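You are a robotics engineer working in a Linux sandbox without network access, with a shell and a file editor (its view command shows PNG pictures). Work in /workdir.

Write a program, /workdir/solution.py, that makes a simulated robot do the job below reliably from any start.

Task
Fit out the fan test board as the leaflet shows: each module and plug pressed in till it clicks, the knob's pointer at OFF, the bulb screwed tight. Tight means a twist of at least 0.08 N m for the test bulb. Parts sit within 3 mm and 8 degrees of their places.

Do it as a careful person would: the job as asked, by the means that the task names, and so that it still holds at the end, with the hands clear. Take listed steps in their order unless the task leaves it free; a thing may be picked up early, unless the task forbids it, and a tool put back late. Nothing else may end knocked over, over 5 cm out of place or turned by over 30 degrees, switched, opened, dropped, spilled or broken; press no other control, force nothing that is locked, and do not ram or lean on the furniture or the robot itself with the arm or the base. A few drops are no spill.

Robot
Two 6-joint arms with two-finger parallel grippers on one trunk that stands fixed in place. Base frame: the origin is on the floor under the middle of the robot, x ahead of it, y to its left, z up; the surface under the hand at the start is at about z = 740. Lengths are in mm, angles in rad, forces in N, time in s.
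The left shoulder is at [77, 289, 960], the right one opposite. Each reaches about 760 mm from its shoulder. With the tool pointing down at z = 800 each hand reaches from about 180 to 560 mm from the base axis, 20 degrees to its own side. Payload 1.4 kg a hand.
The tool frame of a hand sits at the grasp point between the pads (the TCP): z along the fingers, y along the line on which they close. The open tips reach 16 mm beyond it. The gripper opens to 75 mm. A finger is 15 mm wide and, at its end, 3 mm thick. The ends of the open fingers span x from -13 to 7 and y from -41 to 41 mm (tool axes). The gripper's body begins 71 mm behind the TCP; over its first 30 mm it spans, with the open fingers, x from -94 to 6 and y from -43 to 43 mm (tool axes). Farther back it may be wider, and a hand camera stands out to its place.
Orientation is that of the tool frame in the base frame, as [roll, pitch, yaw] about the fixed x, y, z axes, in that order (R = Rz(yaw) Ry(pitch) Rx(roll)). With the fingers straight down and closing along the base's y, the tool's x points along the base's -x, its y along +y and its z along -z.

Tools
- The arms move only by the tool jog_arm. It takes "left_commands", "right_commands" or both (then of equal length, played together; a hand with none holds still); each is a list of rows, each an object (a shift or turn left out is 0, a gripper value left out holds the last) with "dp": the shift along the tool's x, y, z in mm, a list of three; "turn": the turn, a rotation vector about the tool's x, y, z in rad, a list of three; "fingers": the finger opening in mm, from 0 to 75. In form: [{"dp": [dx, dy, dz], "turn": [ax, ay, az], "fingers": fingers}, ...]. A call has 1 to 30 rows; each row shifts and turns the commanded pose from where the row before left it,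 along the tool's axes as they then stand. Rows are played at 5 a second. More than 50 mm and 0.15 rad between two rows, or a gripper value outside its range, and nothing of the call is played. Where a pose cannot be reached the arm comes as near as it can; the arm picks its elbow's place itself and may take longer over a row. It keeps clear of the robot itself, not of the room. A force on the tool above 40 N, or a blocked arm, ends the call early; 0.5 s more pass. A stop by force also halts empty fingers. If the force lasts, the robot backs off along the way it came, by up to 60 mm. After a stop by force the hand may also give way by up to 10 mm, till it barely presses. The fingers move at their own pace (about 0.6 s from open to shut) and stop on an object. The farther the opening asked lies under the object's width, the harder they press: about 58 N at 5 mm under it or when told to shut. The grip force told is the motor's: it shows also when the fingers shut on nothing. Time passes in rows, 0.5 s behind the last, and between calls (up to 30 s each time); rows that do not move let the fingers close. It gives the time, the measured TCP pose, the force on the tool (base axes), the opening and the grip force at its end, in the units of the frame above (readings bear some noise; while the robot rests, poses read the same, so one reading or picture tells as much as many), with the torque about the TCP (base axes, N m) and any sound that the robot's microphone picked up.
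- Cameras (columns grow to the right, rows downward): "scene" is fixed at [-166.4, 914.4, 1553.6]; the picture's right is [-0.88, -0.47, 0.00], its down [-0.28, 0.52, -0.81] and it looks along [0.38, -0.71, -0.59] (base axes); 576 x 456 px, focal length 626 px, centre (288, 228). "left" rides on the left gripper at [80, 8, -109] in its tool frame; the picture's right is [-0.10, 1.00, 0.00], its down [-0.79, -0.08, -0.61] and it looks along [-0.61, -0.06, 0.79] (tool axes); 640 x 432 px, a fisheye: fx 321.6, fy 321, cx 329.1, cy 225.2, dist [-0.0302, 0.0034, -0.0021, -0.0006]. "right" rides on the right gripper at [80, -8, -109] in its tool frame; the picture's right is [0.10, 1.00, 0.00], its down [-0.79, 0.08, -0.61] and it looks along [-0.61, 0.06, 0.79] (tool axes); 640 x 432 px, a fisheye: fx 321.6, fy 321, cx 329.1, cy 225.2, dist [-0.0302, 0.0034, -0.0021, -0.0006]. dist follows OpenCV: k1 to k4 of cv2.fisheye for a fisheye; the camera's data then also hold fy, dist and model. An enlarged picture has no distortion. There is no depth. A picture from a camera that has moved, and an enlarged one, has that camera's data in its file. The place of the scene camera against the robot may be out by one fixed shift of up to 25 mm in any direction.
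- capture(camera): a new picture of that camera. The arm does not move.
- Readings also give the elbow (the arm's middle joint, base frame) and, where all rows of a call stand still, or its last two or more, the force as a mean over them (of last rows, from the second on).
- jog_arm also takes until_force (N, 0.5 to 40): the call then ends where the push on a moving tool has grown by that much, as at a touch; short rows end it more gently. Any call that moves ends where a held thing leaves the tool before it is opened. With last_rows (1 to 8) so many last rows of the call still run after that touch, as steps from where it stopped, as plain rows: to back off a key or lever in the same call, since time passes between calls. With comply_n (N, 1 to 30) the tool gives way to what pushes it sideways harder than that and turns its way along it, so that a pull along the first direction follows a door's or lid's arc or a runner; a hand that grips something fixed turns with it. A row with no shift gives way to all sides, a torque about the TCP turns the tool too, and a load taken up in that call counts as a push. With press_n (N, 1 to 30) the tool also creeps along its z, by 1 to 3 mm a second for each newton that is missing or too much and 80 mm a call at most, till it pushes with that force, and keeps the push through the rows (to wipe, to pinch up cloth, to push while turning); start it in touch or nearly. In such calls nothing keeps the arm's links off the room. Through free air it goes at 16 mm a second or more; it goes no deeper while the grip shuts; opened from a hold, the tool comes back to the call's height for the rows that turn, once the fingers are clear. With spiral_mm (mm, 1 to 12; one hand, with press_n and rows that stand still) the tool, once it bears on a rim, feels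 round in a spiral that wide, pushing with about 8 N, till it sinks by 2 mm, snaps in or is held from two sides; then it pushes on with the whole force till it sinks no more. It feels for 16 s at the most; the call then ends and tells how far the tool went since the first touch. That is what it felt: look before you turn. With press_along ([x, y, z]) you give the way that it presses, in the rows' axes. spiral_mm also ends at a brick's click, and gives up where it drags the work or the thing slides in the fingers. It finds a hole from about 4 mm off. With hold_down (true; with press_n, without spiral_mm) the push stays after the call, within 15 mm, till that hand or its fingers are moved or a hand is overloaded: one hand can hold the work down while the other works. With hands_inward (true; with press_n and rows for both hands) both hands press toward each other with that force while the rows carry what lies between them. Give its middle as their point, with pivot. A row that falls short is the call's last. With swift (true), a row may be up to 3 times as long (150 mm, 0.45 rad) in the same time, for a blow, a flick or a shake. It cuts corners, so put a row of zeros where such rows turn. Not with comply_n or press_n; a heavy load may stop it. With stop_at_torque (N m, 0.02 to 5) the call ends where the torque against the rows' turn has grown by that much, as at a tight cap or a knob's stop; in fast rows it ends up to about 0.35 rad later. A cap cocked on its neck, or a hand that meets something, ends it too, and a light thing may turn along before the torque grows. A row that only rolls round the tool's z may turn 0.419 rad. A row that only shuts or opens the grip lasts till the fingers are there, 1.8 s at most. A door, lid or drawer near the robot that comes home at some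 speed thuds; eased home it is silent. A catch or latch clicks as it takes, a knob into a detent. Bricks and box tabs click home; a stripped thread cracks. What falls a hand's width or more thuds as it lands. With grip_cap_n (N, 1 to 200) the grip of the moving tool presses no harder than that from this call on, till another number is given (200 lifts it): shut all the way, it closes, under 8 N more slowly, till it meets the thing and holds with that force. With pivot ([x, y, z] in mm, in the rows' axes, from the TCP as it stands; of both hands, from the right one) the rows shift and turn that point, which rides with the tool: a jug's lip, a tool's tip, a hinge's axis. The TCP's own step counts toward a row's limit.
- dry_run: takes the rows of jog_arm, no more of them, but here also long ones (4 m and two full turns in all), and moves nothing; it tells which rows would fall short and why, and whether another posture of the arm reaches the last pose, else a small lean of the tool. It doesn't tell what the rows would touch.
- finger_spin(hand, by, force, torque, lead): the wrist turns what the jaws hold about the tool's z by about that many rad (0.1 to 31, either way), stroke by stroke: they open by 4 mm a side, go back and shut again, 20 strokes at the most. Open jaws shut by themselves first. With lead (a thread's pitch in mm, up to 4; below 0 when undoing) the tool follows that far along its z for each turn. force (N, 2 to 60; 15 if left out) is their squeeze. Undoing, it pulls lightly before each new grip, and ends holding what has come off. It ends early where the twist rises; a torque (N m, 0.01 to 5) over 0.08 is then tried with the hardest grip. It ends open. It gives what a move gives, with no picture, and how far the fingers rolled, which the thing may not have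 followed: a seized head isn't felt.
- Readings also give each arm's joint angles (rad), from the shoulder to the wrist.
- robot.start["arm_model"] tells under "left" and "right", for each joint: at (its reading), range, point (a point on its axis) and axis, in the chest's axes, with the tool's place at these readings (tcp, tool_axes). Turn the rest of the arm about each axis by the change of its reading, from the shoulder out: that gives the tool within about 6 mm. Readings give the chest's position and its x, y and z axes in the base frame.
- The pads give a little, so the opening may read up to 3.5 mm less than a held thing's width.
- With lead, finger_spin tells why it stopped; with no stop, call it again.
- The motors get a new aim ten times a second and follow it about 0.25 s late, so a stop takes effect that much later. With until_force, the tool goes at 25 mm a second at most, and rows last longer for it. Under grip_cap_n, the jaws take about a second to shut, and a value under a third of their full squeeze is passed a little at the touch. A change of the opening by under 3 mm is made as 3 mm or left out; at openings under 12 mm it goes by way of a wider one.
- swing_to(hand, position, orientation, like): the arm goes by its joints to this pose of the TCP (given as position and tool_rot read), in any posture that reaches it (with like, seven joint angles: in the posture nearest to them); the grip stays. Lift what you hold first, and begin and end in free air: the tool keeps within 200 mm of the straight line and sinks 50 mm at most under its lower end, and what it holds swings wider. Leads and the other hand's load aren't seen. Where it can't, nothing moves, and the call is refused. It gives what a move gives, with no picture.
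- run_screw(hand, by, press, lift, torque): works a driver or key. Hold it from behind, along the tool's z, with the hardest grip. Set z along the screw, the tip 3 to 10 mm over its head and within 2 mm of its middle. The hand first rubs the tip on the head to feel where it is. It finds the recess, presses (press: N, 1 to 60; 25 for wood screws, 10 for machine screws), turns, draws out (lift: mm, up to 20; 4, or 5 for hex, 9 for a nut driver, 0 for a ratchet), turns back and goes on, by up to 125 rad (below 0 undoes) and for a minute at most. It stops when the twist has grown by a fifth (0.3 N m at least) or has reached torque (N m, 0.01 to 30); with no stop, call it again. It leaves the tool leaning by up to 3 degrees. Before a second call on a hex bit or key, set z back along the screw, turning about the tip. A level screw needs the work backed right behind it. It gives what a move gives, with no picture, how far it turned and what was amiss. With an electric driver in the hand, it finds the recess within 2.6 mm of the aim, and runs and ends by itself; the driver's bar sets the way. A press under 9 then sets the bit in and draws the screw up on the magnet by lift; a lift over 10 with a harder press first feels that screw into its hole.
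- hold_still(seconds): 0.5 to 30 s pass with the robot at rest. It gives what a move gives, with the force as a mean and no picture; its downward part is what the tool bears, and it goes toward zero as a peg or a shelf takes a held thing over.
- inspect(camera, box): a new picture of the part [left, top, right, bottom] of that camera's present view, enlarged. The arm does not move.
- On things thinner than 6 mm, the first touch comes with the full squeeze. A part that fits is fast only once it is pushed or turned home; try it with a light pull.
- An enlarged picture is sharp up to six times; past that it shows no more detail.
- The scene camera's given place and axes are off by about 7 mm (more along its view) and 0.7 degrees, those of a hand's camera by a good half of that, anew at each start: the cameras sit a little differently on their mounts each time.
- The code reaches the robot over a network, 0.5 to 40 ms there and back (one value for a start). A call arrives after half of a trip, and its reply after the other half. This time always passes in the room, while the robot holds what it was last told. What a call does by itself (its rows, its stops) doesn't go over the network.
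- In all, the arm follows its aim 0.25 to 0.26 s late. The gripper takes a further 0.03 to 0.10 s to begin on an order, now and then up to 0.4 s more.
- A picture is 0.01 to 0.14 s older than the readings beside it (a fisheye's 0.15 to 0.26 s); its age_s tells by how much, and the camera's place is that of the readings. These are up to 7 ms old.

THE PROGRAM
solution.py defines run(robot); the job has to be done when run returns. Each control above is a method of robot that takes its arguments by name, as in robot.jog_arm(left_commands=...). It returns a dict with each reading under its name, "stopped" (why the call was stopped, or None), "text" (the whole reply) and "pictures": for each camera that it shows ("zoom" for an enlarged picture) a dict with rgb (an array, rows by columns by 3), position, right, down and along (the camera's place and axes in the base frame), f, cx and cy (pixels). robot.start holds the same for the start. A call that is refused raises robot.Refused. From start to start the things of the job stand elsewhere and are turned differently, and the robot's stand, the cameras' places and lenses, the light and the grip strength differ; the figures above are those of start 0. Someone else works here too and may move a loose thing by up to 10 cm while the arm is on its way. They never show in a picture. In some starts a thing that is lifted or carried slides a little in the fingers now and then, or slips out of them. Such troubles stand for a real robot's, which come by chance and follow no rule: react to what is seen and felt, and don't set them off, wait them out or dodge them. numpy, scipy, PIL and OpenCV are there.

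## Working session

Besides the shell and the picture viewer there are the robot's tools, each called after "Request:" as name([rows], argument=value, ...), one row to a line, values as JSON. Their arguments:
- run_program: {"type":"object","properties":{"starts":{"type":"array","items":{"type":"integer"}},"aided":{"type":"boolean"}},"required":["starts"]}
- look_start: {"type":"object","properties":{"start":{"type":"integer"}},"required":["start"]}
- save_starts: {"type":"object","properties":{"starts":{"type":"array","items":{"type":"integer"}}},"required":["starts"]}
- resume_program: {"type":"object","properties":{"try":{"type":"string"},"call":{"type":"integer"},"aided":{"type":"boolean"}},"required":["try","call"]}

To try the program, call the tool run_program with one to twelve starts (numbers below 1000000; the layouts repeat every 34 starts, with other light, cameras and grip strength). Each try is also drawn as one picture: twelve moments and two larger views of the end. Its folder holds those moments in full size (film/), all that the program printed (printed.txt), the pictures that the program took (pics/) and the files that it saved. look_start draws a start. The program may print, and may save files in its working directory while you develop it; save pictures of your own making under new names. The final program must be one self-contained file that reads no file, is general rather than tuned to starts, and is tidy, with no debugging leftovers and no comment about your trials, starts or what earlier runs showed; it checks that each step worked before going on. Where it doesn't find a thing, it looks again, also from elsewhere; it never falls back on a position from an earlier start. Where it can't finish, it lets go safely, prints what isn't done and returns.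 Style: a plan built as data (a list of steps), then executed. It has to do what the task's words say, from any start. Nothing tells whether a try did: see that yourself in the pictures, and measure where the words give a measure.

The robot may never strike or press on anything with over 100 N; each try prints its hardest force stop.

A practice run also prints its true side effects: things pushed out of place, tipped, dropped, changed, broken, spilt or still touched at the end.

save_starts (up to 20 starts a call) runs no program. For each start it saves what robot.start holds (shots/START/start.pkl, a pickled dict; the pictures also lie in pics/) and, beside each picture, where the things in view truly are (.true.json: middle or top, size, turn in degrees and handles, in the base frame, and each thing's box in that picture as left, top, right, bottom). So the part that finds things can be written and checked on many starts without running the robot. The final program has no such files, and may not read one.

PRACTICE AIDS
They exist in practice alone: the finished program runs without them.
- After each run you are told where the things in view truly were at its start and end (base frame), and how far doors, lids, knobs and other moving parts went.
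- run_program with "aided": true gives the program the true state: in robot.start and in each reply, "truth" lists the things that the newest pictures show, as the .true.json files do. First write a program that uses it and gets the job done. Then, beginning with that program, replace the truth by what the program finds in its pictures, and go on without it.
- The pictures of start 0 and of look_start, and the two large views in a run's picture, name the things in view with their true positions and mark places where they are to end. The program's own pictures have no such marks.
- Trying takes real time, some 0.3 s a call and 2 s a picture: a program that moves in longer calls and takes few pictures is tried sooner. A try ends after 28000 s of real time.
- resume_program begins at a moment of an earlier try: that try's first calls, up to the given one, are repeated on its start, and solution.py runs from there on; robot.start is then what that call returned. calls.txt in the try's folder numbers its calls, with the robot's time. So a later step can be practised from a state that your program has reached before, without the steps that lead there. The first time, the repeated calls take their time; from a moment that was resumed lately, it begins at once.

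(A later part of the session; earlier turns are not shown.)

```bash
cd /workdir && cat src/00_head.py src/05_plan.py src/25_catalogue.py src/70_sight.py src/90_main.py
```

```text
import math
from collections import Counter, namedtuple
from contextlib import suppress
from functools import cache, cached_property, partial

import cv2
import numpy as np
from scipy.sparse.csgraph import dijkstra
from scipy.spatial import ConvexHull
from scipy.spatial.distance import cdist
from scipy.spatial.transform import Rotation

cv2.setNumThreads(1)
OPPONENT = np.array([[0.33, 0.34, 0.33], [1.2, -1.2, 0], [-0.7, -0.7, 1.4]], np.float32)

# The leaflet's order: each part's kind, its place on the board, how high its foot ends above the plate, and how deep it goes in.
Step = namedtuple("Step", "kind x y z depth")
PLAN = [Step("bulb holder", -104, 35, -16, 16), Step("capacitor socket", -24, 35, -16, 16),
        Step("two-pin socket", 52, 35, -16, 16), Step("three-pin socket", 116, 35, -16, 16),
        Step("main switch", -116, -35, -16, 16), Step("fuse base", -80, -35, -16, 16), Step("pilot lamp", -44, -35, -16, 16),
        Step("rocker switch", -4, -35, -16, 16), Step("rocker switch", 27, -35, -16, 16), Step("rocker switch", 58, -35, -16, 16),
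        Step("fan regulator", 116, -35, -16, 16),
        Step("bulb", -104, 35, 11, 14),
        Step("fuse carrier", -80, -35, -2, 13), Step("knob", 116, -35, 11.5, 10.5),
        Step("capacitor", -43, 35, -1, 12), Step("capacitor", -5, 35, -1, 12),
        Step("neon tester", 52, 35, -5.2, 16.2), Step("three-pin plug", 116, 35, -5.3, 16.3)]


# ---------------------------------------------------------------- the board and its parts

TABLE, PLATE = 740.0, 780.0
UP = np.array([0.0, 0.0, 1.0])
BODY, CAP = 16.0, 27.0
WINDOWS = [(-104, 35, 48), (-24, 35, 74), (52, 35, 32), (116, 35, 48), (-116, -35, 26), (-80, -35, 30),
           (-44, -35, 26), (-4, -35, 26), (27, -35, 26), (58, -35, 26), (116, -35, 48)]
PLATE_OUTLINE = rect(292, 141, 8, -1)


def drawn(outline, z):
    return at(outline, z + 0.05), UP


def board_shape():
    """The board, with x to the right and y to the back, and its origin on the plate."""
    marks = [drawn(rounded(PLATE_OUTLINE, 3), -0.05)]
    for x, y, width in WINDOWS:
        window = rect(width - 3.6, 40.4, x, y)
        marks.append(drawn(window, -0.05))
        for a, b in zip(at(window, -3), np.roll(at(window, -3), -1, 0)):
            marks.append((np.array([a + 4 * unit(b - a), b - 4 * unit(b - a)]), np.cross(UP, unit(b - a))))
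    return Shape([], marks)


def module(width, solids=(), marks=()):
    body = [at(rect(width - 6.6, 37.4), 0), *prism(rect(width - 4, 40), 1.3, BODY + 0.2)]
    return Shape([body, prism(rounded(rect(width, 44), 2), BODY, CAP), *solids], marks, 1.5)


def pin(r, top, x, y):
    return lathe([(r - 0.9, 0), (r, 1.1), (r, top + 0.3)], x, y, 10)


def blade(y):
    return [at(rect(1, 6, 0, y), 0), *prism(rect(2, 7, 0, y), 0.8, 13.3)]


def holes(*places):
    return [drawn(circle(r, x, y, 12), CAP) for r, x, y in places]


def dome(r, z, rise, start=0.0):
    return [(r * math.cos(a), z + rise * math.sin(a)) for a in np.linspace(start, 1.42, 7)]


PLUG_OUTLINE = [(-19, -18), (19, -18), (19, 2), (8, 20), (-8, 20), (-19, 2)]
SHAPES = {
    "bulb holder": module(48, [lathe([(18, CAP - 0.2), (18, 45.7)], n=32)], [drawn(circle(13.3, n=32), 45.7)]),
    "capacitor socket": module(74, marks=holes(*[(1.75, x, y) for x, y in grid([-19, 19], [-5, 5])])),
    "two-pin socket": module(32, marks=holes((2.25, 0, -8), (2.25, 0, 8))),
    "three-pin socket": module(48, marks=holes((3.75, 0, 11), (2.75, -9.5, -8), (2.75, 9.5, -8))),
    "main switch": module(26, [pillow(rect(15, 30), 2.05, 22, 31, 2)]),
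    "fuse base": module(30, marks=[drawn(rect(2.6, 7.6, 0, y), CAP) for y in (-11, 11)]),
    "pilot lamp": module(26, [lathe([(7, CAP - 0.2)] + dome(7, 28.7, 3), n=20)]),
    "rocker switch": module(26, [pillow(rect(15, 30), 2.05, 22, 31, 2)]),
    "fan regulator": module(48, [lathe([(3, CAP - 0.2), (3, 37), (2, 38)], n=16)],
                            [drawn(rect(13, 6, x, 17.35), CAP) for x in (-14.5, 14.5)]),
    "bulb": Shape([lathe([(5, 0), (12.7, 4.6), (12.7, 19.7)], n=32), lathe([(14.6, 19.5), (15.05, 31.5)], n=32),
                   lathe([(13.2, 27), (21.05, 44), (22.3, 48.6), (22.2, 52.6), (21.3, 61.5), (19.3, 64.8), (16.25, 67.6),
                          (10.4, 71.4), (3, 73)], n=32)], spacing=1.5),
    "fuse carrier": Shape([pillow(rect(18, 38), 3.05, 13, 33, 3), blade(-11), blade(11)], spacing=1.2),
    "knob": Shape([lathe([(12, 0), (12.35, 19.2)])], [drawn(rect(2.2, 9.8, 0, 6.8), 19.2)], 1.2),
    "capacitor": Shape([lathe([(12, 12), (12, 52.2), (11.2, 53)], n=32), pin(1.5, 12, 0, -5), pin(1.5, 12, 0, 5)],
                       [(at(circle(12.05, n=32), z), at(circle(1, n=32), 0)) for z in (41.4, 46.5)], 1.2),
    "neon tester": Shape([pillow(rect(22, 34), 4.05, 16.2, 38.2, 4), pin(2, 16.2, 0, -8), pin(2, 16.2, 0, 8),
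                          lathe([(5, 38), (3, 41.2)], n=16)], spacing=1.2),
    "three-pin plug": Shape([pillow(PLUG_OUTLINE, 4, 16.3, 40, 1.5), pin(3.5, 16.3, 0, 11), pin(2.5, 16.3, -9.5, -8),
                             pin(2.5, 16.3, 9.5, -8)] + [lathe([(3, 39.8), (2, 42)], x, -7, 12) for x in (-10, 0, 10)],
                            spacing=1.2),
}
BOARD = board_shape()
BOARD_BOX = Shape([prism(rect(298, 147, 8, -1), TABLE - PLATE, 0)], spacing=20)
RACKS = {"long rack": ((285, -30), Shape([prism(rect(166, 55), 0, 24)], spacing=4)),
         "short rack": ((285, 60), Shape([prism(rect(150, 60), 0, 24)], spacing=4))}

# Each kind's colour (hue against the white plate, then brightness against the table), and the number of
# turns about its axis that leave it the same (0: any turn).
WHITE, CREAM, BLACK = (0.97, 0.99, 1.04, 1.45), (1.03, 1.02, 0.95, 1.33), (0.95, 0.98, 1.07, 0.45)
LOOKS = {"bulb holder": (BLACK, 2), "capacitor socket": ((0.57, 0.87, 1.56, 0.9), 2),
         "two-pin socket": ((0.93, 0.98, 1.09, 0.98), 2), "three-pin socket": (CREAM, 1),
         "main switch": ((1.55, 0.71, 0.74, 0.72), 2), "fuse base": ((1.22, 0.91, 0.87, 0.57), 2),
         "pilot lamp": ((0.65, 1.46, 0.89, 0.72), 2), "rocker switch": (WHITE, 2), "fan regulator": (WHITE, 1),
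         "bulb": (WHITE, 0), "fuse carrier": (CREAM, 2), "knob": (BLACK, 1), "capacitor": (WHITE, 2),
         "neon tester": ((1.55, 0.9, 0.55, 0.8), 2), "three-pin plug": ((1.36, 1.13, 0.51, 0.9), 1)}
TABLE_HUE = np.array([1.115, 1.02, 0.865])
ROUND = ("bulb", "knob", "capacitor")
LOOSE = (*ROUND, "fuse carrier", "neon tester", "three-pin plug")


def likenesses(kind):
    """The turns about its axis that leave a part's outer form the same."""
    return rz(np.arange(0, 2 * np.pi, 0.1 if kind in ROUND else 2 * np.pi / LOOKS[kind][1]))


def stood(shape, R, place=(0, 0, 0)):
    """The pose of a shape that is turned by R and stands with its middle over a place."""
    return frame(R, place - np.r_[R[:2] @ shape.centre, (shape.corners @ R[2]).min()])


@cache
def rests(kind, leaning=False):
    """The poses in which a part can lie on a level top, or else lean on something; upright comes first."""
    shape, downs = SHAPES[kind], [-UP]
    planes = ConvexHull(shape.corners - shape.heart).equations
    planes = planes[np.argsort(-planes[:, 3])]
    tipped = [(planes[:, :3] @ R @ (shape.corners - shape.heart).T).max(1) for R in turn(0.12 * unit(grid(*[[-1, 0, 1]] * 3)))]
    all_round = rz(2.4 * np.arange(600)) @ ry(np.arccos(np.linspace(-1, 1, 600))) @ UP
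    for down in [*planes[np.min(tipped, 0) + planes[:, 3] > -0.02, :3], *all_round[:600 * leaning]]:
        if (likenesses(kind) @ down @ np.transpose(downs)).max() < (0.955 if leaning else 0.9):
            downs.append(down)
    return [stood(shape, R) for R in [np.eye(3)] + [ry(np.pi - math.acos(min(down[2], 1))) @ rz(-heading(down)) for down in downs[1:]]]


# ---------------------------------------------------------------- looking closely

def look(cell, arm, points):
    """A view of the points that knows what may hide them."""
    view, other = arm.shoot(points), cell.other(arm)
    view.covers = ([(t, 0.4) for t in cell.parts] + finger_covers(other.tool, other.gap, 3)
                   + [(t, -3.5 if t.kind in RACKS else -0.6) for t in cell.fixed if t.kind == "board" or t.kind in RACKS])
    return view


def surroundings(part, margin):
    return part.middle + grid([-1, 1], [-1, 1], [-1, 1]) * (0.6 * part.shape.radius + margin)


def stations(way, step):
    """Shifts from none up to way, about step apart."""
    return frame(p=np.linspace(0 * way, way, 1 + round(norm(way) / step)))


def register(cell, view, doubt):
    """Moves a view to where the board and its modules show it to be, and gives that motion."""
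    def attempt(motion):
        view.move(motion)
        A = adjoint(inv(view.camera) @ cell.board)
        fit = fit_shape([view], BOARD, cell.board, A.T @ stiffness(1.5, 0.3) @ A, 3.5, box, 900, modules)
        view.move(inv(motion))
        return fit.score, cell.board @ inv(fit.pose) @ motion

    box, modules = next(t for t in cell.fixed if t.kind == "board"), [t for t in cell.fitted if t.kind not in LOOSE]
    score, motion = max(map(attempt, stations(-doubt, 5)), key=lambda pair: pair[0])
    motion = motion if score > 0.35 else np.eye(4)
    trace("reg %.2f" % score, deg6(offset(view.camera, motion @ view.camera)))  #dev
    view.move(motion)
    return motion


def vantage(cell, arm, points, distances, liking, but=None):
    """Sets the arm's camera where it sees most of the points, if it can; liking rates the directions to look from."""
    target, other = points.mean(0), cell.other(arm)
    q = cell.outlooks(arm, target, distances)
    eyes = (arm.model.tool(q) @ arm.model.mount)[:, :3, 3]
    merit = liking(unit(eyes - target)) - norm(eyes - target) / 400 - 0.15 * abs(q - arm.q).max(1) - 0.6 * stretch(q)
    covers = finger_covers(other.tool, other.gap, 3) + [(t, 0.4) for t in cell.parts + cell.fixed if t.kind in (*SHAPES, "board")]
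    centres, radii = cell.balls(other, other.q)
    for k in np.argsort(-merit)[:120]:
        free = (cdist(np.linspace(target, eyes[k], 12), centres[radii > 0]) - radii[radii > 0]).min() > 5
        merit[k] += 2 * free * unhidden(points, eyes[k], covers, but).mean()
    for k in np.argsort(-merit)[:3]:
        with suppress(Trouble):
            cell.travel(arm, q[k], 0)
            trace("vantage %.2f" % merit[k], arm.hand, unit(eyes[k] - target), norm(eyes[k] - target).round())  #dev
            return True
    return False


def locate(cell, arm, part, way=np.zeros(3)):
    """Measures a part that lies in view, even if it has toppled or shifted, perhaps along way; one that isn't there is forgotten."""
    way = way + arm.doubt
    view = look(cell, arm, np.vstack([surroundings(part, 22), surroundings(part, 22) + way]))
    view.covers = [cover for cover in view.covers if cover[0] is not part]
    fit = max((best_lie(view, part.kind, start, 7) for start in stations(way, 8) @ part.pose), key=lambda fit: fit.score)
    for usual in (True, False):
        if fit.score < 0.6:
            floor = max(apply(part.pose, part.shape.corners)[:, 2].min(), TABLE)
            merit, _, other = recognise(view, [part.kind], view.pixels(part.middle + way / 2), floor, usual)
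            trace("  again %.2f: %.2f %.2f" % (fit.score, merit, other.score if other else 0))  #dev
            if merit > 0.38 and other.score > 0.62:
                fit = max(fit, best_lie(view, part.kind, other.pose, 3), key=lambda fit: fit.score)
    trace("locate %.2f shown %.2f" % (fit.score, fit.shown), deg6(offset(part.pose, fit.pose)))  #dev
    if fit.score < 0.45:
        cell.forget(part)
        raise Trouble(f"the {part.kind} isn't where it was")
    part.pose = fit.pose


def fit_held(arm, views, tool, turns=False):
    """Measures where the part sits in the fingers; with turns, also how it is turned.

    Edges of the board can pass for the part's, so it is taken to sit as it first did, unless it has clearly slid.
    """
    part, first = arm.part, arm.held if arm.first_held is None else arm.first_held
    A = adjoint(shift(z=-11) @ first)
    spread = np.linalg.inv(A.T @ stiffness((3, 0.8, 3), (1.2, 5, 1.2)) @ A)
    spread[5, 5] += 0.03 * (part.kind in ("knob", "capacitor"))
    prior = np.linalg.inv(spread)
    fit = fit_shape(views, part.shape, tool @ first, prior, 3.5, but=part)
    for least, slips in ((0.58, grid([-6, 0, 6], [0, 7], [-0.25, 0, 0.25])), (0.48, grid([-10, 0, 10], [-4, 4, 12], np.arange(-1.2, 1.3, 0.3)))):
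        if fit.score < least:
            poses = tool @ shift(slips[:, 0], 0, slips[:, 1] + 11) @ frame(ry(slips[:, 2])) @ shift(z=-11) @ first
            fit = max([fit] + [fit_shape(views, part.shape, pose, prior, 5, but=part, most=120) for pose in poses],
                      key=lambda other: other.score * min(other.shown + 0.6, 1) - 0.005 * norm(offset(other.pose, tool @ first) * np.repeat([1, 30], 3)))
    slid = arm.first_held is None or turns
    if not slid:
        steady = fit_shape(views, part.shape, tool @ first, 30 * prior, 1.2, but=part)
        slid = fit.score > steady.score + 0.08
        fit = fit if slid else steady
    if turns and part.kind in ROUND:
        fit = best_turn(views, part.kind, fit.pose, prior, part, 0.02)
    trace("held %.2f shown %.2f" % (fit.score, fit.shown), deg6(offset(arm.held, inv(tool) @ fit.pose)), "SLID" * (slid and arm.first_held is not None and not turns))  #dev
    if fit.score < 0.4:
        raise Trouble(f"the {part.kind} isn't seen in the fingers")
    arm.held, part.pose = inv(tool) @ fit.pose, fit.pose
    if slid:
        arm.first_held = arm.held


def check_held(cell, arm):
    fit_held(arm, [look(cell, arm, surroundings(arm.part, 15))], arm.tool)


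def sight(cell, arm, watching):
    """Measures the held part against the board, and gives its pose in the frame of the tool as that reads."""
    part = arm.part
    views = [look(cell, eye, surroundings(part, 45)) for eye in [arm, cell.other(arm)][:1 + watching]]
    tool = register(cell, views[0], arm.doubt) @ arm.tool
    part.pose = tool @ arm.held
    if watching:
        register(cell, views[1], cell.other(arm).doubt)
    fit_held(arm, views, tool, watching)
    return inv(arm.tool) @ part.pose


def watch(cell, arm):
    """Sets the other hand's camera where it sees the held part's foot from another side, if it can."""
    part = arm.part
    foot = part.shape.corners[part.shape.corners[:, 2] < 0.1]
    foot = apply(part.pose, foot[::1 + len(foot) // 8] - UP)
    own = unit(apply(arm.tool, arm.model.mount[:3, 3]) - foot.mean(0))
    return vantage(cell, cell.other(arm), np.vstack([foot, foot - 14 * UP * (part.pose[2, 3] > PLATE + 26)]), [190, 260, 340],
                   lambda rays: norm(np.cross(rays, own)) - 0.4 * abs(rays[:, 2] - 0.4))


def measure_seated(cell, arm, part, seat):
    """Measures a part that stands in its seat; gives its height over its goal, and the motion from true poses to the arm's readings."""
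    view = look(cell, arm, surroundings(part, 45))
    motion, A, wobble = register(cell, view, arm.doubt), adjoint(shift(z=-10)), 6 if part.kind == "bulb" else 0.7
    prior = A.T @ stiffness((0.4, 0.4, 4), (wobble, wobble, 1)) @ A
    goal, fit = nearest_twin(part, seat), Fit(None, 0, None, 0)
    for leans in ([0], [-0.12, 0, 0.12]):
        if fit.score < 0.58:
            x, y, z = grid(leans, leans, np.arange(0, 13, 3)).T
            starts = goal @ shift(z=z + 10) @ frame(rx(x * wobble / 6) @ ry(y * wobble / 6)) @ shift(z=-10)
            fit = max((fit_shape([view], part.shape, start, prior, 2.5, but=part, most=160) for start in starts),
                      key=lambda fit: fit.score - 0.012 * abs(fit.pose - part.pose)[2, 3])
    trace("in seat %.2f shown %.2f" % (fit.score, fit.shown), deg6(offset(goal, fit.pose)))  #dev
    if fit.score < 0.35:
        if not cell.holder(part):
            cell.forget(part)
        raise Trouble(f"the {part.kind} isn't seen in its seat")
    part.pose = fit.pose
    return (fit.pose - goal)[2, 3], inv(motion)


# ---------------------------------------------------------------- the job

def seat_of(cell, step):
    return Seat(cell.board @ shift(step.x, step.y, step.z), step.depth)


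def step_of(part):
    return next(step for step in PLAN if step.kind == part.kind)


def shut_in(cell):
    """A loose part that could be taken much better now than when the board has filled up, or None."""
    for part in cell.parts:
        if part not in cell.fitted + cell.at_hand:
            last = max(k for k, step in enumerate(PLAN) if step.kind == part.kind)
            then = cell.fixed + [Thing(step.kind, seat_of(cell, step).pose) for step in PLAN[:last]]
            tools, widths, _, _ = grasps(part.kind)
            if min(grip_costs(then, arm, part.pose @ tools, widths).min() for arm in cell.arms) > 4:
                late = fetch_grip(cell, part, then).cost
                trace("late", part.kind, "%.1f" % (FETCH - late))  #dev
                if late > FETCH - 1.5 and late > min(fetch_grip(cell, part, cell.fixed + cell.fitted).cost, FETCH) + 0.4:
                    return part
            cell.at_hand.append(part)
    return None


def fetch(cell, part, step):
    """Picks up the part, or first one that is in the way of it; or pushes it out of a corner."""
    for turns_left in (2, 1, 0):
        wanted = part.kind == step.kind
        choose = partial(Prospects(cell, part, seat_of(cell, step if wanted else step_of(part))).best_grip, wanted)
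        grip = choose()
        others = [other for other in cell.parts if other is not part and other not in cell.fitted]
        if grip.cost < FETCH - 1.2 or not (others and turns_left):
            break
        bare = fetch_grip(cell, part, cell.fixed + cell.fitted)
        trace("tight", part.kind, "%.1f bare %.1f" % (FETCH - grip.cost, FETCH - bare.cost))  #dev
        if bare.cost > min(grip.cost - 0.5, FETCH + 0.5):
            break
        balls = arm_balls(bare.arm.model, bare.arm.reach(bare.pose), bare.width + 5)
        part = min(others, key=lambda other: clearance(*balls, [other]))
    if grip.cost < FETCH + 0.3:
        take(cell, part, grip, choose)
    else:
        shove(cell, part)


def lay_aside(cell, arm):
    place = Prospects(cell, arm.part, seat_of(cell, step_of(arm.part))).best_place(arm)[1]
    if place is None:
        raise Trouble(f"no place for the {arm.part.kind}")
    put_down(cell, arm, place)


def carry(cell, arm, seat):
    """Takes the held part to its seat, or else to the other hand or to the table for a better grip."""
    part, prospects = arm.part, Prospects(cell, arm.part, seat)
    options = [(seatings(cell, arm, seat)[1].min() + 3 * arm.strikes, partial(enter, cell, arm, seat))]
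    if options[0][0] > REGRIP + 1:
        cost, grip, pose = prospects.best_meeting(arm)
        options.append((cost + arm.strikes ** 2, partial(hand_over, cell, arm, grip, pose)))
        if cost > HAND_OVER + 2.5 or part.pose[2, 2] > 0.9 or arm.strikes:
            cost, pose = prospects.best_place(arm)
            options.append((cost, partial(put_down, cell, arm, pose)))
    cost, action = min(options, key=lambda option: option[0])
    trace("carry", ["%s %.1f" % (a.func.__name__, c) for c, a in options])  #dev
    if np.isinf(cost):
        raise Trouble(f"no way on with the {part.kind}")
    action()


def advance(cell, step):
    """Makes the next move of a step, going by where things are now; tells whether the step is done."""
    seat = seat_of(cell, step)
    parts = [part for part in cell.parts if part.kind == step.kind and part not in cell.fitted]
    part = min(parts, key=lambda part: (not cell.holder(part), not in_seat(part, seat), part.middle[0]), default=None)
    busy = next((arm for arm in cell.arms if arm.part), None)
    if busy and busy.part is not part:
        lay_aside(cell, busy)
    elif part and in_seat(part, seat):
        if part.kind == "bulb":
            screw_tight(cell, part, seat)
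        if cell.holder(part) or cell.clicks < cell.due:
            press_home(cell, part, seat)
        part.pose = nearest_twin(part, seat)
        cell.fitted.append(part)
    elif busy:
        carry(cell, busy, seat)
    elif part is None or cell.last_seen is not None:
        search(cell)
        if step.kind in missing(cell):
            raise Trouble(f"the {step.kind} isn't found")
    else:
        fetch(cell, shut_in(cell) or part, step)
    return part in cell.fitted


def recover(cell):
    """Frees the hands after a trouble; a part that has slipped out is forgotten."""
    cell.shun()
    for arm in sorted(cell.arms, key=lambda arm: arm.part is not None):
        with suppress(Trouble):
            if arm.slipped:
                cell.forget(arm.part)
                arm.part = None
            arm.strikes += 1
            if cell.room(arm, arm.q) < 12:
                if not arm.part:
                    arm.grip(arm.gap + 8)
                withdraw(arm)


def perform(cell, step):
    """Sees one step through, move by move, and starts afresh from wherever things are after a trouble."""
    troubles, cell.shunned, cell.tried = 0, [], None
    cell.due = cell.clicks + (step.kind != "bulb")
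    trace("=====", step.kind)  #dev
    for _ in range(60):
        try:
            if advance(cell, step):
                return
        except Trouble as trouble:
            print(f"{step.kind}: {trouble}")
            recover(cell)
            troubles += 1
            if troubles == 12:
                break
    raise Trouble(f"the {step.kind} couldn't be fitted")


def stand_down(cell):
    """Sets down what a hand still holds and takes both arms back."""
    for arm in cell.arms:
        with suppress(Trouble):
            if arm.part:
                lay_aside(cell, arm)
        with suppress(Trouble):
            cell.park(arm)


def run(robot):
    cell = Cell(robot)
    try:
        set_up(cell)
        for step in PLAN:
            perform(cell, step)
        print("All parts are fitted.")
    except Trouble as trouble:
        print(f"Stopped: {trouble}. Not done: {', '.join(step.kind for step in PLAN[len(cell.fitted):])}.")
    stand_down(cell)
```

```bash
cd /workdir && cat src/75_hands.py src/30_vision.py src/55_grasp.py
```

```text
# ---------------------------------------------------------------- taking, handing over and laying down

def squeeze(part):
    return 25 if part.kind == "bulb" else 200


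def opening(cell, arm, part, tool, width):
    """The opening at which the fingers have most room between a part and its neighbours."""
    gaps = np.minimum(width + np.arange(4, 17, 2), 75)
    centres, radii = hand_balls(np.repeat(tool[None], len(gaps), 0), gaps, arm.side)
    room = clearance(centres[:, radii == 0] + 4 * UP, 0, cell.around(part), 9)
    return gaps[np.minimum(room, (gaps - width) / 2).argmax()]


def hover(cell, part, grip):
    """Brings a hand, open, to where it starts for a grip."""
    arm, tool = grip.arm, part.pose @ grip.tool
    cell.travel(arm, arm.reach(frame(p=45 * grip.back) @ tool), opening(cell, arm, part, tool, grip.width))


def straddle(arm, part, tool):
    """Gets the fingers round a part that is as wide as they open: one goes down first, and shoves the part against itself."""
    across, tips = tool[:3, 1], apply(tool, [0, 0, 14])
    lift = apply(part.pose, part.shape.corners)[:, 2].max() - apply(tool, FINGER_POINTS)[:, 2].min() - 0.5
    rolled = frame(turn(0.14 * np.cross(UP, across)), tips + lift * UP + 3.5 * across) @ frame(p=-tips) @ tool
    arm.glide(shift(z=14) @ rolled)
    arm.settle(shift(z=14) @ rolled, mm=(1, 1, 3), degrees=(1, 1, 2), tries=3)
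    arm.glide(rolled, 35)
    arm.settle(rolled, mm=(1.5, 1.5, 1), degrees=(1, 1, 2), tries=3)
    trace("rolled", deg6(offset(rolled, arm.tool)))  #dev
    arm.glide(frame(p=-8 * across) @ rolled, 20)
    trace("shoved", deg6(offset(frame(p=-8 * across) @ rolled, arm.tool)))  #dev
    part.pose = frame(p=-7 * across) @ part.pose
    arm.glide(frame(p=-7.5 * across) @ tool, 20)


def close_on(part, grip, force):
    """Goes in from where the hand hovers and grips the part."""
    arm, tool, wide = grip.arm, part.pose @ grip.tool, grip.arm.gap
    if grip.width > WIDE:
        straddle(arm, part, tool)
    else:
        near = frame(p=np.clip((arm.tool - tool)[:3, 3] @ grip.back, 0, 17) * grip.back) @ tool
        arm.glide(near)
        arm.settle(near, mm=max(0.15 * (wide - grip.width), 0.6) + 3 * abs(grip.back), degrees=(2, 2, 2), tries=3)
        arm.glide(tool, 35)
    short = arm.settle(part.pose @ grip.tool, mm=(1.3, 1.3, 1), degrees=(2.5, 2.5, 2.5), tries=3)
    trace("at grip", deg6(offset(part.pose @ grip.tool, arm.tool)), arm.gap, grip.width)  #dev
    if short > 4:
        raise Trouble(f"the fingers can't get round the {part.kind}")
    arm.grip(grip.width - 14, force)
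    if not -5.5 < arm.gap - grip.width < 2.5:
        trace("gap", arm.gap)  #dev
        arm.grip(wide)
        raise Trouble(f"the fingers missed the {part.kind}")
    astray = twist_of(inv(arm.tool) @ part.pose @ grip.tool) * [1, 0, 1, 0, 1, 0]
    arm.part, arm.held, arm.first_held, arm.pinched, arm.strikes = part, twist(astray) @ inv(grip.tool), None, arm.gap, 0


def carried_over(part, grip, before):
    """The same grip on a part that has been measured anew, if that has changed little but a round one's roll; else None."""
    roll = heading(part.pose[:3, :2].T @ before[:3, 0]) * (part.kind in ROUND)
    tool = frame(rz(roll)) @ grip.tool
    change = offset(before @ grip.tool, part.pose @ tool)
    reached = np.isfinite(grip.arm.model.joints(part.pose @ tool)).all()
    return grip._replace(tool=tool) if reached and norm(change[:3]) < 4 and norm(change[3:]) < 0.1 else None


def take(cell, part, grip, choose):
    """Hovers over a part and measures it till the grip, as choose renews it, suits where the part lies; then picks it up."""
    for looks in range(6):
        arm, tool, cell.tried = grip.arm, part.pose @ grip.tool, grip
        trace(part.kind, arm.hand, "cost %.1f" % grip.cost, desc(tool), "w%.0f" % grip.width, "" if grip.back is UP else "FETCH")  #dev
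        cell.park(cell.other(arm))
        eye = apply(tool, arm.model.mount[:3, 3]) + 45 * grip.back
        points = apply(part.pose, part.shape.points[part.shape.seen_from(apply(inv(part.pose), eye))[0][::5]])
        hidden = unhidden(points, eye, [(t, -1) for t in cell.around(part)]).mean() < 0.7
        if not (hidden and not looks and vantage(cell, arm, points, [220, 300], lambda rays: rays[:, 2], part)):
            hover(cell, part, grip)
            if hidden and looks or looks == 5:
                break
        before = part.pose
        locate(cell, arm, part)
        renewed = carried_over(part, grip, before) if looks else None
        grip = renewed or choose(grip)
        if grip.cost > FETCH + 1:
            raise Trouble(f"no grip on the {part.kind} as it lies")
        change = offset(arm.tool, frame(p=45 * grip.back) @ part.pose @ grip.tool)
        if grip.arm is arm and norm(change[:3]) < 12 and norm(change[3:]) < 0.2 and arm.gap > min(grip.width + 3, 73):
            break
    cell.tried = grip
    close_on(part, grip, squeeze(part))
    grip.arm.glide(frame(p=45 * grip.back) @ grip.arm.tool)
    check_held(cell, grip.arm)


def size_up(cell, arm, part, way=np.zeros(3)):
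    """Measures a part from where it shows best, if the arm can get there; it may have shifted along way."""
    points = apply(part.pose, part.shape.corners[::5])
    if vantage(cell, arm, np.vstack([points, points + way]), [220, 300], lambda rays: rays[:, 2], part):
        locate(cell, arm, part, way)


def shove(cell, part):
    """Pushes a part that no grip can take to where it is easier to get at."""
    arm = cell.arms[int(part.middle[1] < 0)]
    cell.park(cell.other(arm))
    size_up(cell, arm, part)
    push = best_push(cell, part)
    if push is None:
        raise Trouble(f"no way to take the {part.kind}")
    arm, bias = push.arm, np.zeros(3)
    cell.park(cell.other(arm))
    cell.travel(arm, arm.reach(shift(z=45) @ push.start), 0)
    for height in (15, 0):
        arm.glide(shift(z=height) @ push.start, 35)
        arm.settle(shift(z=height) @ push.start, mm=(1.5, 1.5, 2), degrees=(2, 2, 2), tries=3)
    trace("push from", deg6(offset(push.start, arm.tool)))  #dev
    for goal in stations(push.stroke, 7)[1:] @ push.start:
        arm.glide(frame(p=bias) @ goal, 25)
        bias = np.clip(bias + 0.6 * (goal - arm.tool)[:3, 3], -6, 6)
        trace("push", deg6(offset(goal, arm.tool)))  #dev
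    arm.glide(shift(z=4) @ frame(p=-6 * unit(push.way)) @ arm.tool, 25)
    withdraw(arm)
    size_up(cell, arm, part, push.way)


def release(cell, arm):
    part, arm.part = arm.part, None
    arm.grip(min(opening(cell, arm, part, arm.tool, arm.gap + 1.5), arm.gap + 11))


def withdraw(arm):
    """Lifts the hand, as nearly straight up along its pads as it can reach."""
    ways = [frame(p=up * way_up(arm.tool)) @ arm.tool @ shift(z=-back) for up, back in ((45, 0), (32, 0), (22, 15), (10, 30), (0, 35))]
    arm.glide(next((way for way in ways if np.isfinite(arm.model.joints(way)).all()), arm.tool))


def put_down(cell, arm, goal):
    """Sets the held part down at the pose goal and lets go."""
    part = arm.part
    cell.park(cell.other(arm))
    cell.travel(arm, arm.reach(shift(z=30) @ goal @ inv(arm.held)))
    check_held(cell, arm)
    arm.glide(shift(z=6) @ goal @ inv(arm.held))
    arm.settle(shift(z=6) @ goal, arm.held, mm=(2.5, 2.5, 3), degrees=(1, 1, 3), tries=2)
    for _ in range(3):
        height = part.pose[2, 3]
        arm.glide(shift(z=goal[2, 3] - 4 - height) @ arm.tool, 30)
        if height - part.pose[2, 3] < 1.5 or part.pose[2, 3] < goal[2, 3] + 0.3:
            break
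    trace("put", deg6(offset(goal, part.pose)))  #dev
    pose = shift(*(part.pose - goal)[:2, 3]) @ goal
    release(cell, arm)
    part.pose = pose
    cell.shun()
    withdraw(arm)


def hand_over(cell, giver, grip, pose):
    """Holds the part out at pose, where the other hand takes it with that grip."""
    part, taker = giver.part, grip.arm
    cell.park(taker)
    cell.travel(giver, giver.reach(pose @ inv(giver.held)))
    before = part.middle
    check_held(cell, giver)
    if norm(part.middle - before) > 2.5:
        return
    grip = grip._replace(back=-(part.pose @ grip.tool)[:3, 2])
    cell.travel(taker, taker.reach(part.pose @ grip.tool @ shift(z=-45)), grip.width + 9)
    view = look(cell, taker, surroundings(part, 20))
    fit = fit_shape([view], part.shape, part.pose, level_prior(part.shape, part.pose, 2, 1.5), 4, but=part)
    trace("offered %.2f shown %.2f" % (fit.score, fit.shown), deg6(offset(part.pose, fit.pose)), desc(giver.tool), desc(taker.tool))  #dev
    if fit.score < 0.45:
        fit_held(giver, [view], giver.tool)
        raise Trouble(f"the {part.kind} sits otherwise in the fingers")
    part.pose = fit.pose
    close_on(part, grip, squeeze(part))
    release(cell, giver)
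    giver.glide(giver.tool @ shift(z=-45))
    cell.park(giver)
    check_held(cell, taker)


# ---------------------------------------------------------------- fitting shapes to pictures

class View:
    """An undistorted picture with its camera's pose and the things that may hide part of it."""

    def __init__(self, picture, camera, hand, white):
        self.rgb, self.f, self.white = picture["rgb"], picture["f"], np.float32(white)
        self.middle = np.array([picture["cx"], picture["cy"]]) - 0.5
        self.size = np.array(self.rgb.shape[1::-1])
        self.camera, self.eye, self.hand, self.covers = camera, camera[:3, 3], hand, []
        self.levels, self.maps = {}, {}

    def level(self, k):
        """Brightness and two colour differences, at 1 / 2 ** k of the full size."""
        if k not in self.levels:
            if k:
                self.levels[k] = cv2.pyrDown(self.level(k - 1))
            else:
                smooth = cv2.GaussianBlur(self.rgb.astype(np.float32), (0, 0), 0.7)
                self.levels[k] = cv2.transform(smooth, OPPONENT)
        return self.levels[k]

    def pixels(self, points):
        c = apply(inv(self.camera), points)
        return c[..., :2] / np.maximum(c[..., 2:], 1) * self.f + self.middle

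    def ground(self, uv, z):
        """The points at the height z that show at these pixels."""
        rays = np.concatenate([(uv - self.middle) / self.f, np.ones_like(uv[..., :1])], -1) @ self.camera[:3, :3].T
        return self.eye + rays * ((z - self.eye[2]) / np.minimum(rays[..., 2:], -0.02))

    def shows(self, points, but=None):
        """Which points fall in the picture and are hidden by nothing."""
        uv = self.pixels(points)
        return ((uv > 3) & (uv < self.size - 4)).all(1) & unhidden(points, self.eye, self.hand + self.covers, but)

    def move(self, motion):
        """Puts the camera and its hand elsewhere."""
        self.camera = motion @ self.camera
        self.eye = self.camera[:3, 3]
        for thing, _ in self.hand:
            thing.pose = motion @ thing.pose

    def edges(self, shape, pose, most, but=None):
        """At most so many evenly spread edge samples of the shape that show, and the share that shows."""
        index, _ = shape.seen_from(apply(inv(pose), self.eye))
        if len(index) > most:
            total = np.cumsum(shape.weights[index])
            index = index[np.searchsorted(total, (np.arange(most) + 0.5) / most * total[-1])]
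        good = self.shows(apply(pose, shape.points[index]), but=but)
        return index[good], good.mean() if len(good) else 0.0

    def lines(self, shape, pose, index):
        """Pixels and normals of edge samples, and how a twist of the shape moves them along the normals."""
        T = inv(self.camera) @ pose
        local = shape.points[index]
        c, d = apply(T, local), shape.tangents[index] @ T[:3, :3].T
        flat = c[:, :2] / c[:, 2:]
        along = unit(d[:, :2] - flat * d[:, 2:])
        normal = np.c_[-along[:, 1], along[:, 0]]
        pull = (np.c_[normal, -(normal * flat).sum(1)] * self.f / c[:, 2:]) @ T[:3, :3]
        return flat * self.f + self.middle, normal, np.c_[pull, np.cross(local, pull)]

    def crossings(self, uv, normal, reach):
        """Offsets and strengths of the picture's edges across each line, within reach pixels."""
        k = int(np.clip(math.floor(math.log2(reach / 7)), 0, 3))
        step = 2 ** k * 0.7
        count = int(reach / step) + 2
        offsets = np.arange(-count, count + 1) * step
        along = np.c_[normal[:, 1], -normal[:, 0]] * 2 ** k * 1.3
        base = uv[:, None] + offsets[:, None] * normal[:, None]
        left, mid, right = (cv2.remap(self.level(k), ((base + s * along[:, None]) / 2 ** k).astype(np.float32), None,
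                                      cv2.INTER_LINEAR, borderMode=cv2.BORDER_REPLICATE) for s in (-1, 0, 1))
        profile = (left + mid + right) / 3
        across = np.linalg.norm(profile[:, 2:] - profile[:, :-2], axis=2) / 1.4
        aslant = np.linalg.norm(left - right, axis=2)[:, 2:-2] / 2.6
        a, b, c = across[:, :-2], across[:, 1:-1], across[:, 2:]
        peak = (b > a) & (b >= c)
        fine = np.where(peak, 0.5 * (a - c) / np.minimum(a - 2 * b + c, -1e-9), 0)
        grain = 0.022 * (profile[:, 2:-2, 0] + 14)
        strength = peak * b ** 2 / (b ** 2 + 4 * aslant ** 2 + grain ** 2) * np.sqrt(b / (b.max(1, keepdims=True) + 1e-9))
        return offsets[2:-2] + fine * step, strength


Fit = namedtuple("Fit", "pose score information shown")


def fit_shape(views, shape, pose, prior, reach, but=None, most=220, riders=()):
    """Refines a pose on the edges in the views, searching reach mm at first.

    prior is the information matrix of pose, in the shape's frame; riders are things that move with it.
    """
    members = [(shape, np.eye(4), but)] + [(t.shape, inv(pose) @ t.pose, t) for t in riders]
    T, score, shown, information = pose, 0.0, 0.0, np.zeros((6, 6))
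    for stage, span in enumerate([reach * 0.45 ** k for k in range(6) if reach * 0.45 ** k > 0.55] + [0.5, 0.5]):
        if stage % 2 == 0:
            samples = [[view.edges(s, T @ place, most if s is shape else 90, own) for s, place, own in members] for view in views]
            shown = max(sample[0][1] for sample in samples)
        rows = []
        for view, sample in zip(views, samples):
            lines = [view.lines(s, T @ place, index) for (s, place, _), (index, _) in zip(members, sample)]
            uv, normal = (np.vstack([line[k] for line in lines]) for k in (0, 1))
            if len(uv) >= 8:
                pixels = max(span * view.f / norm(apply(T, shape.centre) - view.eye), 2.2)
                slopes = np.vstack([line[2] @ adjoint(inv(member[1])) for line, member in zip(lines, members)])
                rows.append((slopes, *view.crossings(uv, normal, pixels * 1.3), pixels / 2))
        if not rows:
            return Fit(T, 0.0, np.zeros((6, 6)), 0.0)
        x, away = np.zeros(6), twist_of(inv(pose) @ T)
        for _ in range(5):
            information, push, hits = np.zeros((6, 6)), np.zeros(6), []
            for slopes, offsets, strength, sigma in rows:
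                w = strength * np.exp(-0.5 * ((offsets - (slopes @ x)[:, None]) / sigma) ** 2)
                total = w.sum(1)
                goal = (w * offsets).sum(1) / (total + 1e-9)
                weight = total / (total + 0.2) / (4 * sigma ** 2)
                information += slopes.T @ (slopes * weight[:, None])
                push += slopes.T @ (goal * weight)
                hits.append(w.max(1))
            x = np.linalg.solve(information + prior, push - prior @ away)
        T = T @ twist(x)
        score = float(np.concatenate(hits).mean())
    return Fit(T, score, information, shown)


# ---------------------------------------------------------------- ways to hold a part

Grasps = namedtuple("Grasps", "tools widths costs bearings")
WIDE = 70
CAP_HOLDS = [(23.6, 5), (25.0, 5), (26.4, 5), (10, 4)]

# For each kind: the (height, finger depth) pairs at which it may be held, the firmest first, and the y of its side faces.
HOLDS = {"bulb holder": ([(37, 7), (37, 5), (21.5, 3)], 0), "bulb": ([(50.5, 8), (50.5, 5), (26, 6)], 0),
         "fuse carrier": ([(24, 6), (24, 2.5)], 0), "knob": ([(11.5, 7), (12, 4)], 0),
         "capacitor": ([(43, 6), (43, 3.5), (33, 5), (21, 5)], 0), "neon tester": ([(28, 7), (28, 3.5)], 0),
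         "three-pin plug": ([(29, 7), (29, 4)], -6)}


@cache
def grasps(kind):
    """Tool poses in the part's frame, ordered by the bearing of the fingers' line, with widths and costs."""
    shape, (holds, side_y) = SHAPES[kind], HOLDS.get(kind, (CAP_HOLDS, 0))
    count = 24 if kind in ROUND or kind == "bulb holder" else 4
    bearing, tilt, choice = grid(np.arange(count) * 2 * np.pi / count, np.radians(np.arange(-172.5, 181, 7.5)), range(len(holds))).T
    height, depth = np.array(holds)[choice.astype(int)].T
    across = rz(bearing)[..., 1]
    line = np.arange(-45, 45.1, 0.5)
    centres = np.c_[np.zeros_like(height), side_y * across[:, 0] ** 2, height]
    lines = {tuple(key) for key in np.c_[centres, across]}
    spans = {key: line[shape.distance(key[:3] + np.outer(line, key[3:])) < 0.05][[0, -1]] for key in lines}
    low, high = np.array([spans[tuple(key)] for key in np.c_[centres, across]]).T
    tools = pointing(centres + across * (low + high)[:, None] / 2, bearing, tilt) @ shift(z=depth - 16)
    free = clearance(*hand_balls(tools, high - low + 5, 1), [Thing(kind, np.eye(4))], 3) > 0
    useful = (abs(tilt) < 1.2) | (np.round(np.degrees(tilt) / 7.5) % 2 == 0)
    widths = np.where(free & useful & (high - low < 74.5), high - low, np.inf)
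    return Grasps(tools, widths, 0.12 * choice + 0.5 * (depth < 4) + 1.5 * (widths > WIDE), count)


def steady(part):
    """Poses over the origin in which a part may be set down for a new grip."""
    poses = np.array(rests(part.kind))
    upright = (poses[:, 2, 2] > 0.99) & (part.kind not in ("fuse carrier", "capacitor"))
    sideways = (abs(poses[:, 2, 2]) < 0.6) & (part.pose[2, 2] < 0.9 or not upright.any())
    if part.kind in ROUND:
        poses[sideways] = poses[sideways] @ frame(rz(heading(poses[sideways, 2, :2]) - heading(part.pose[2, :2])))
    return poses[upright | sideways]
```

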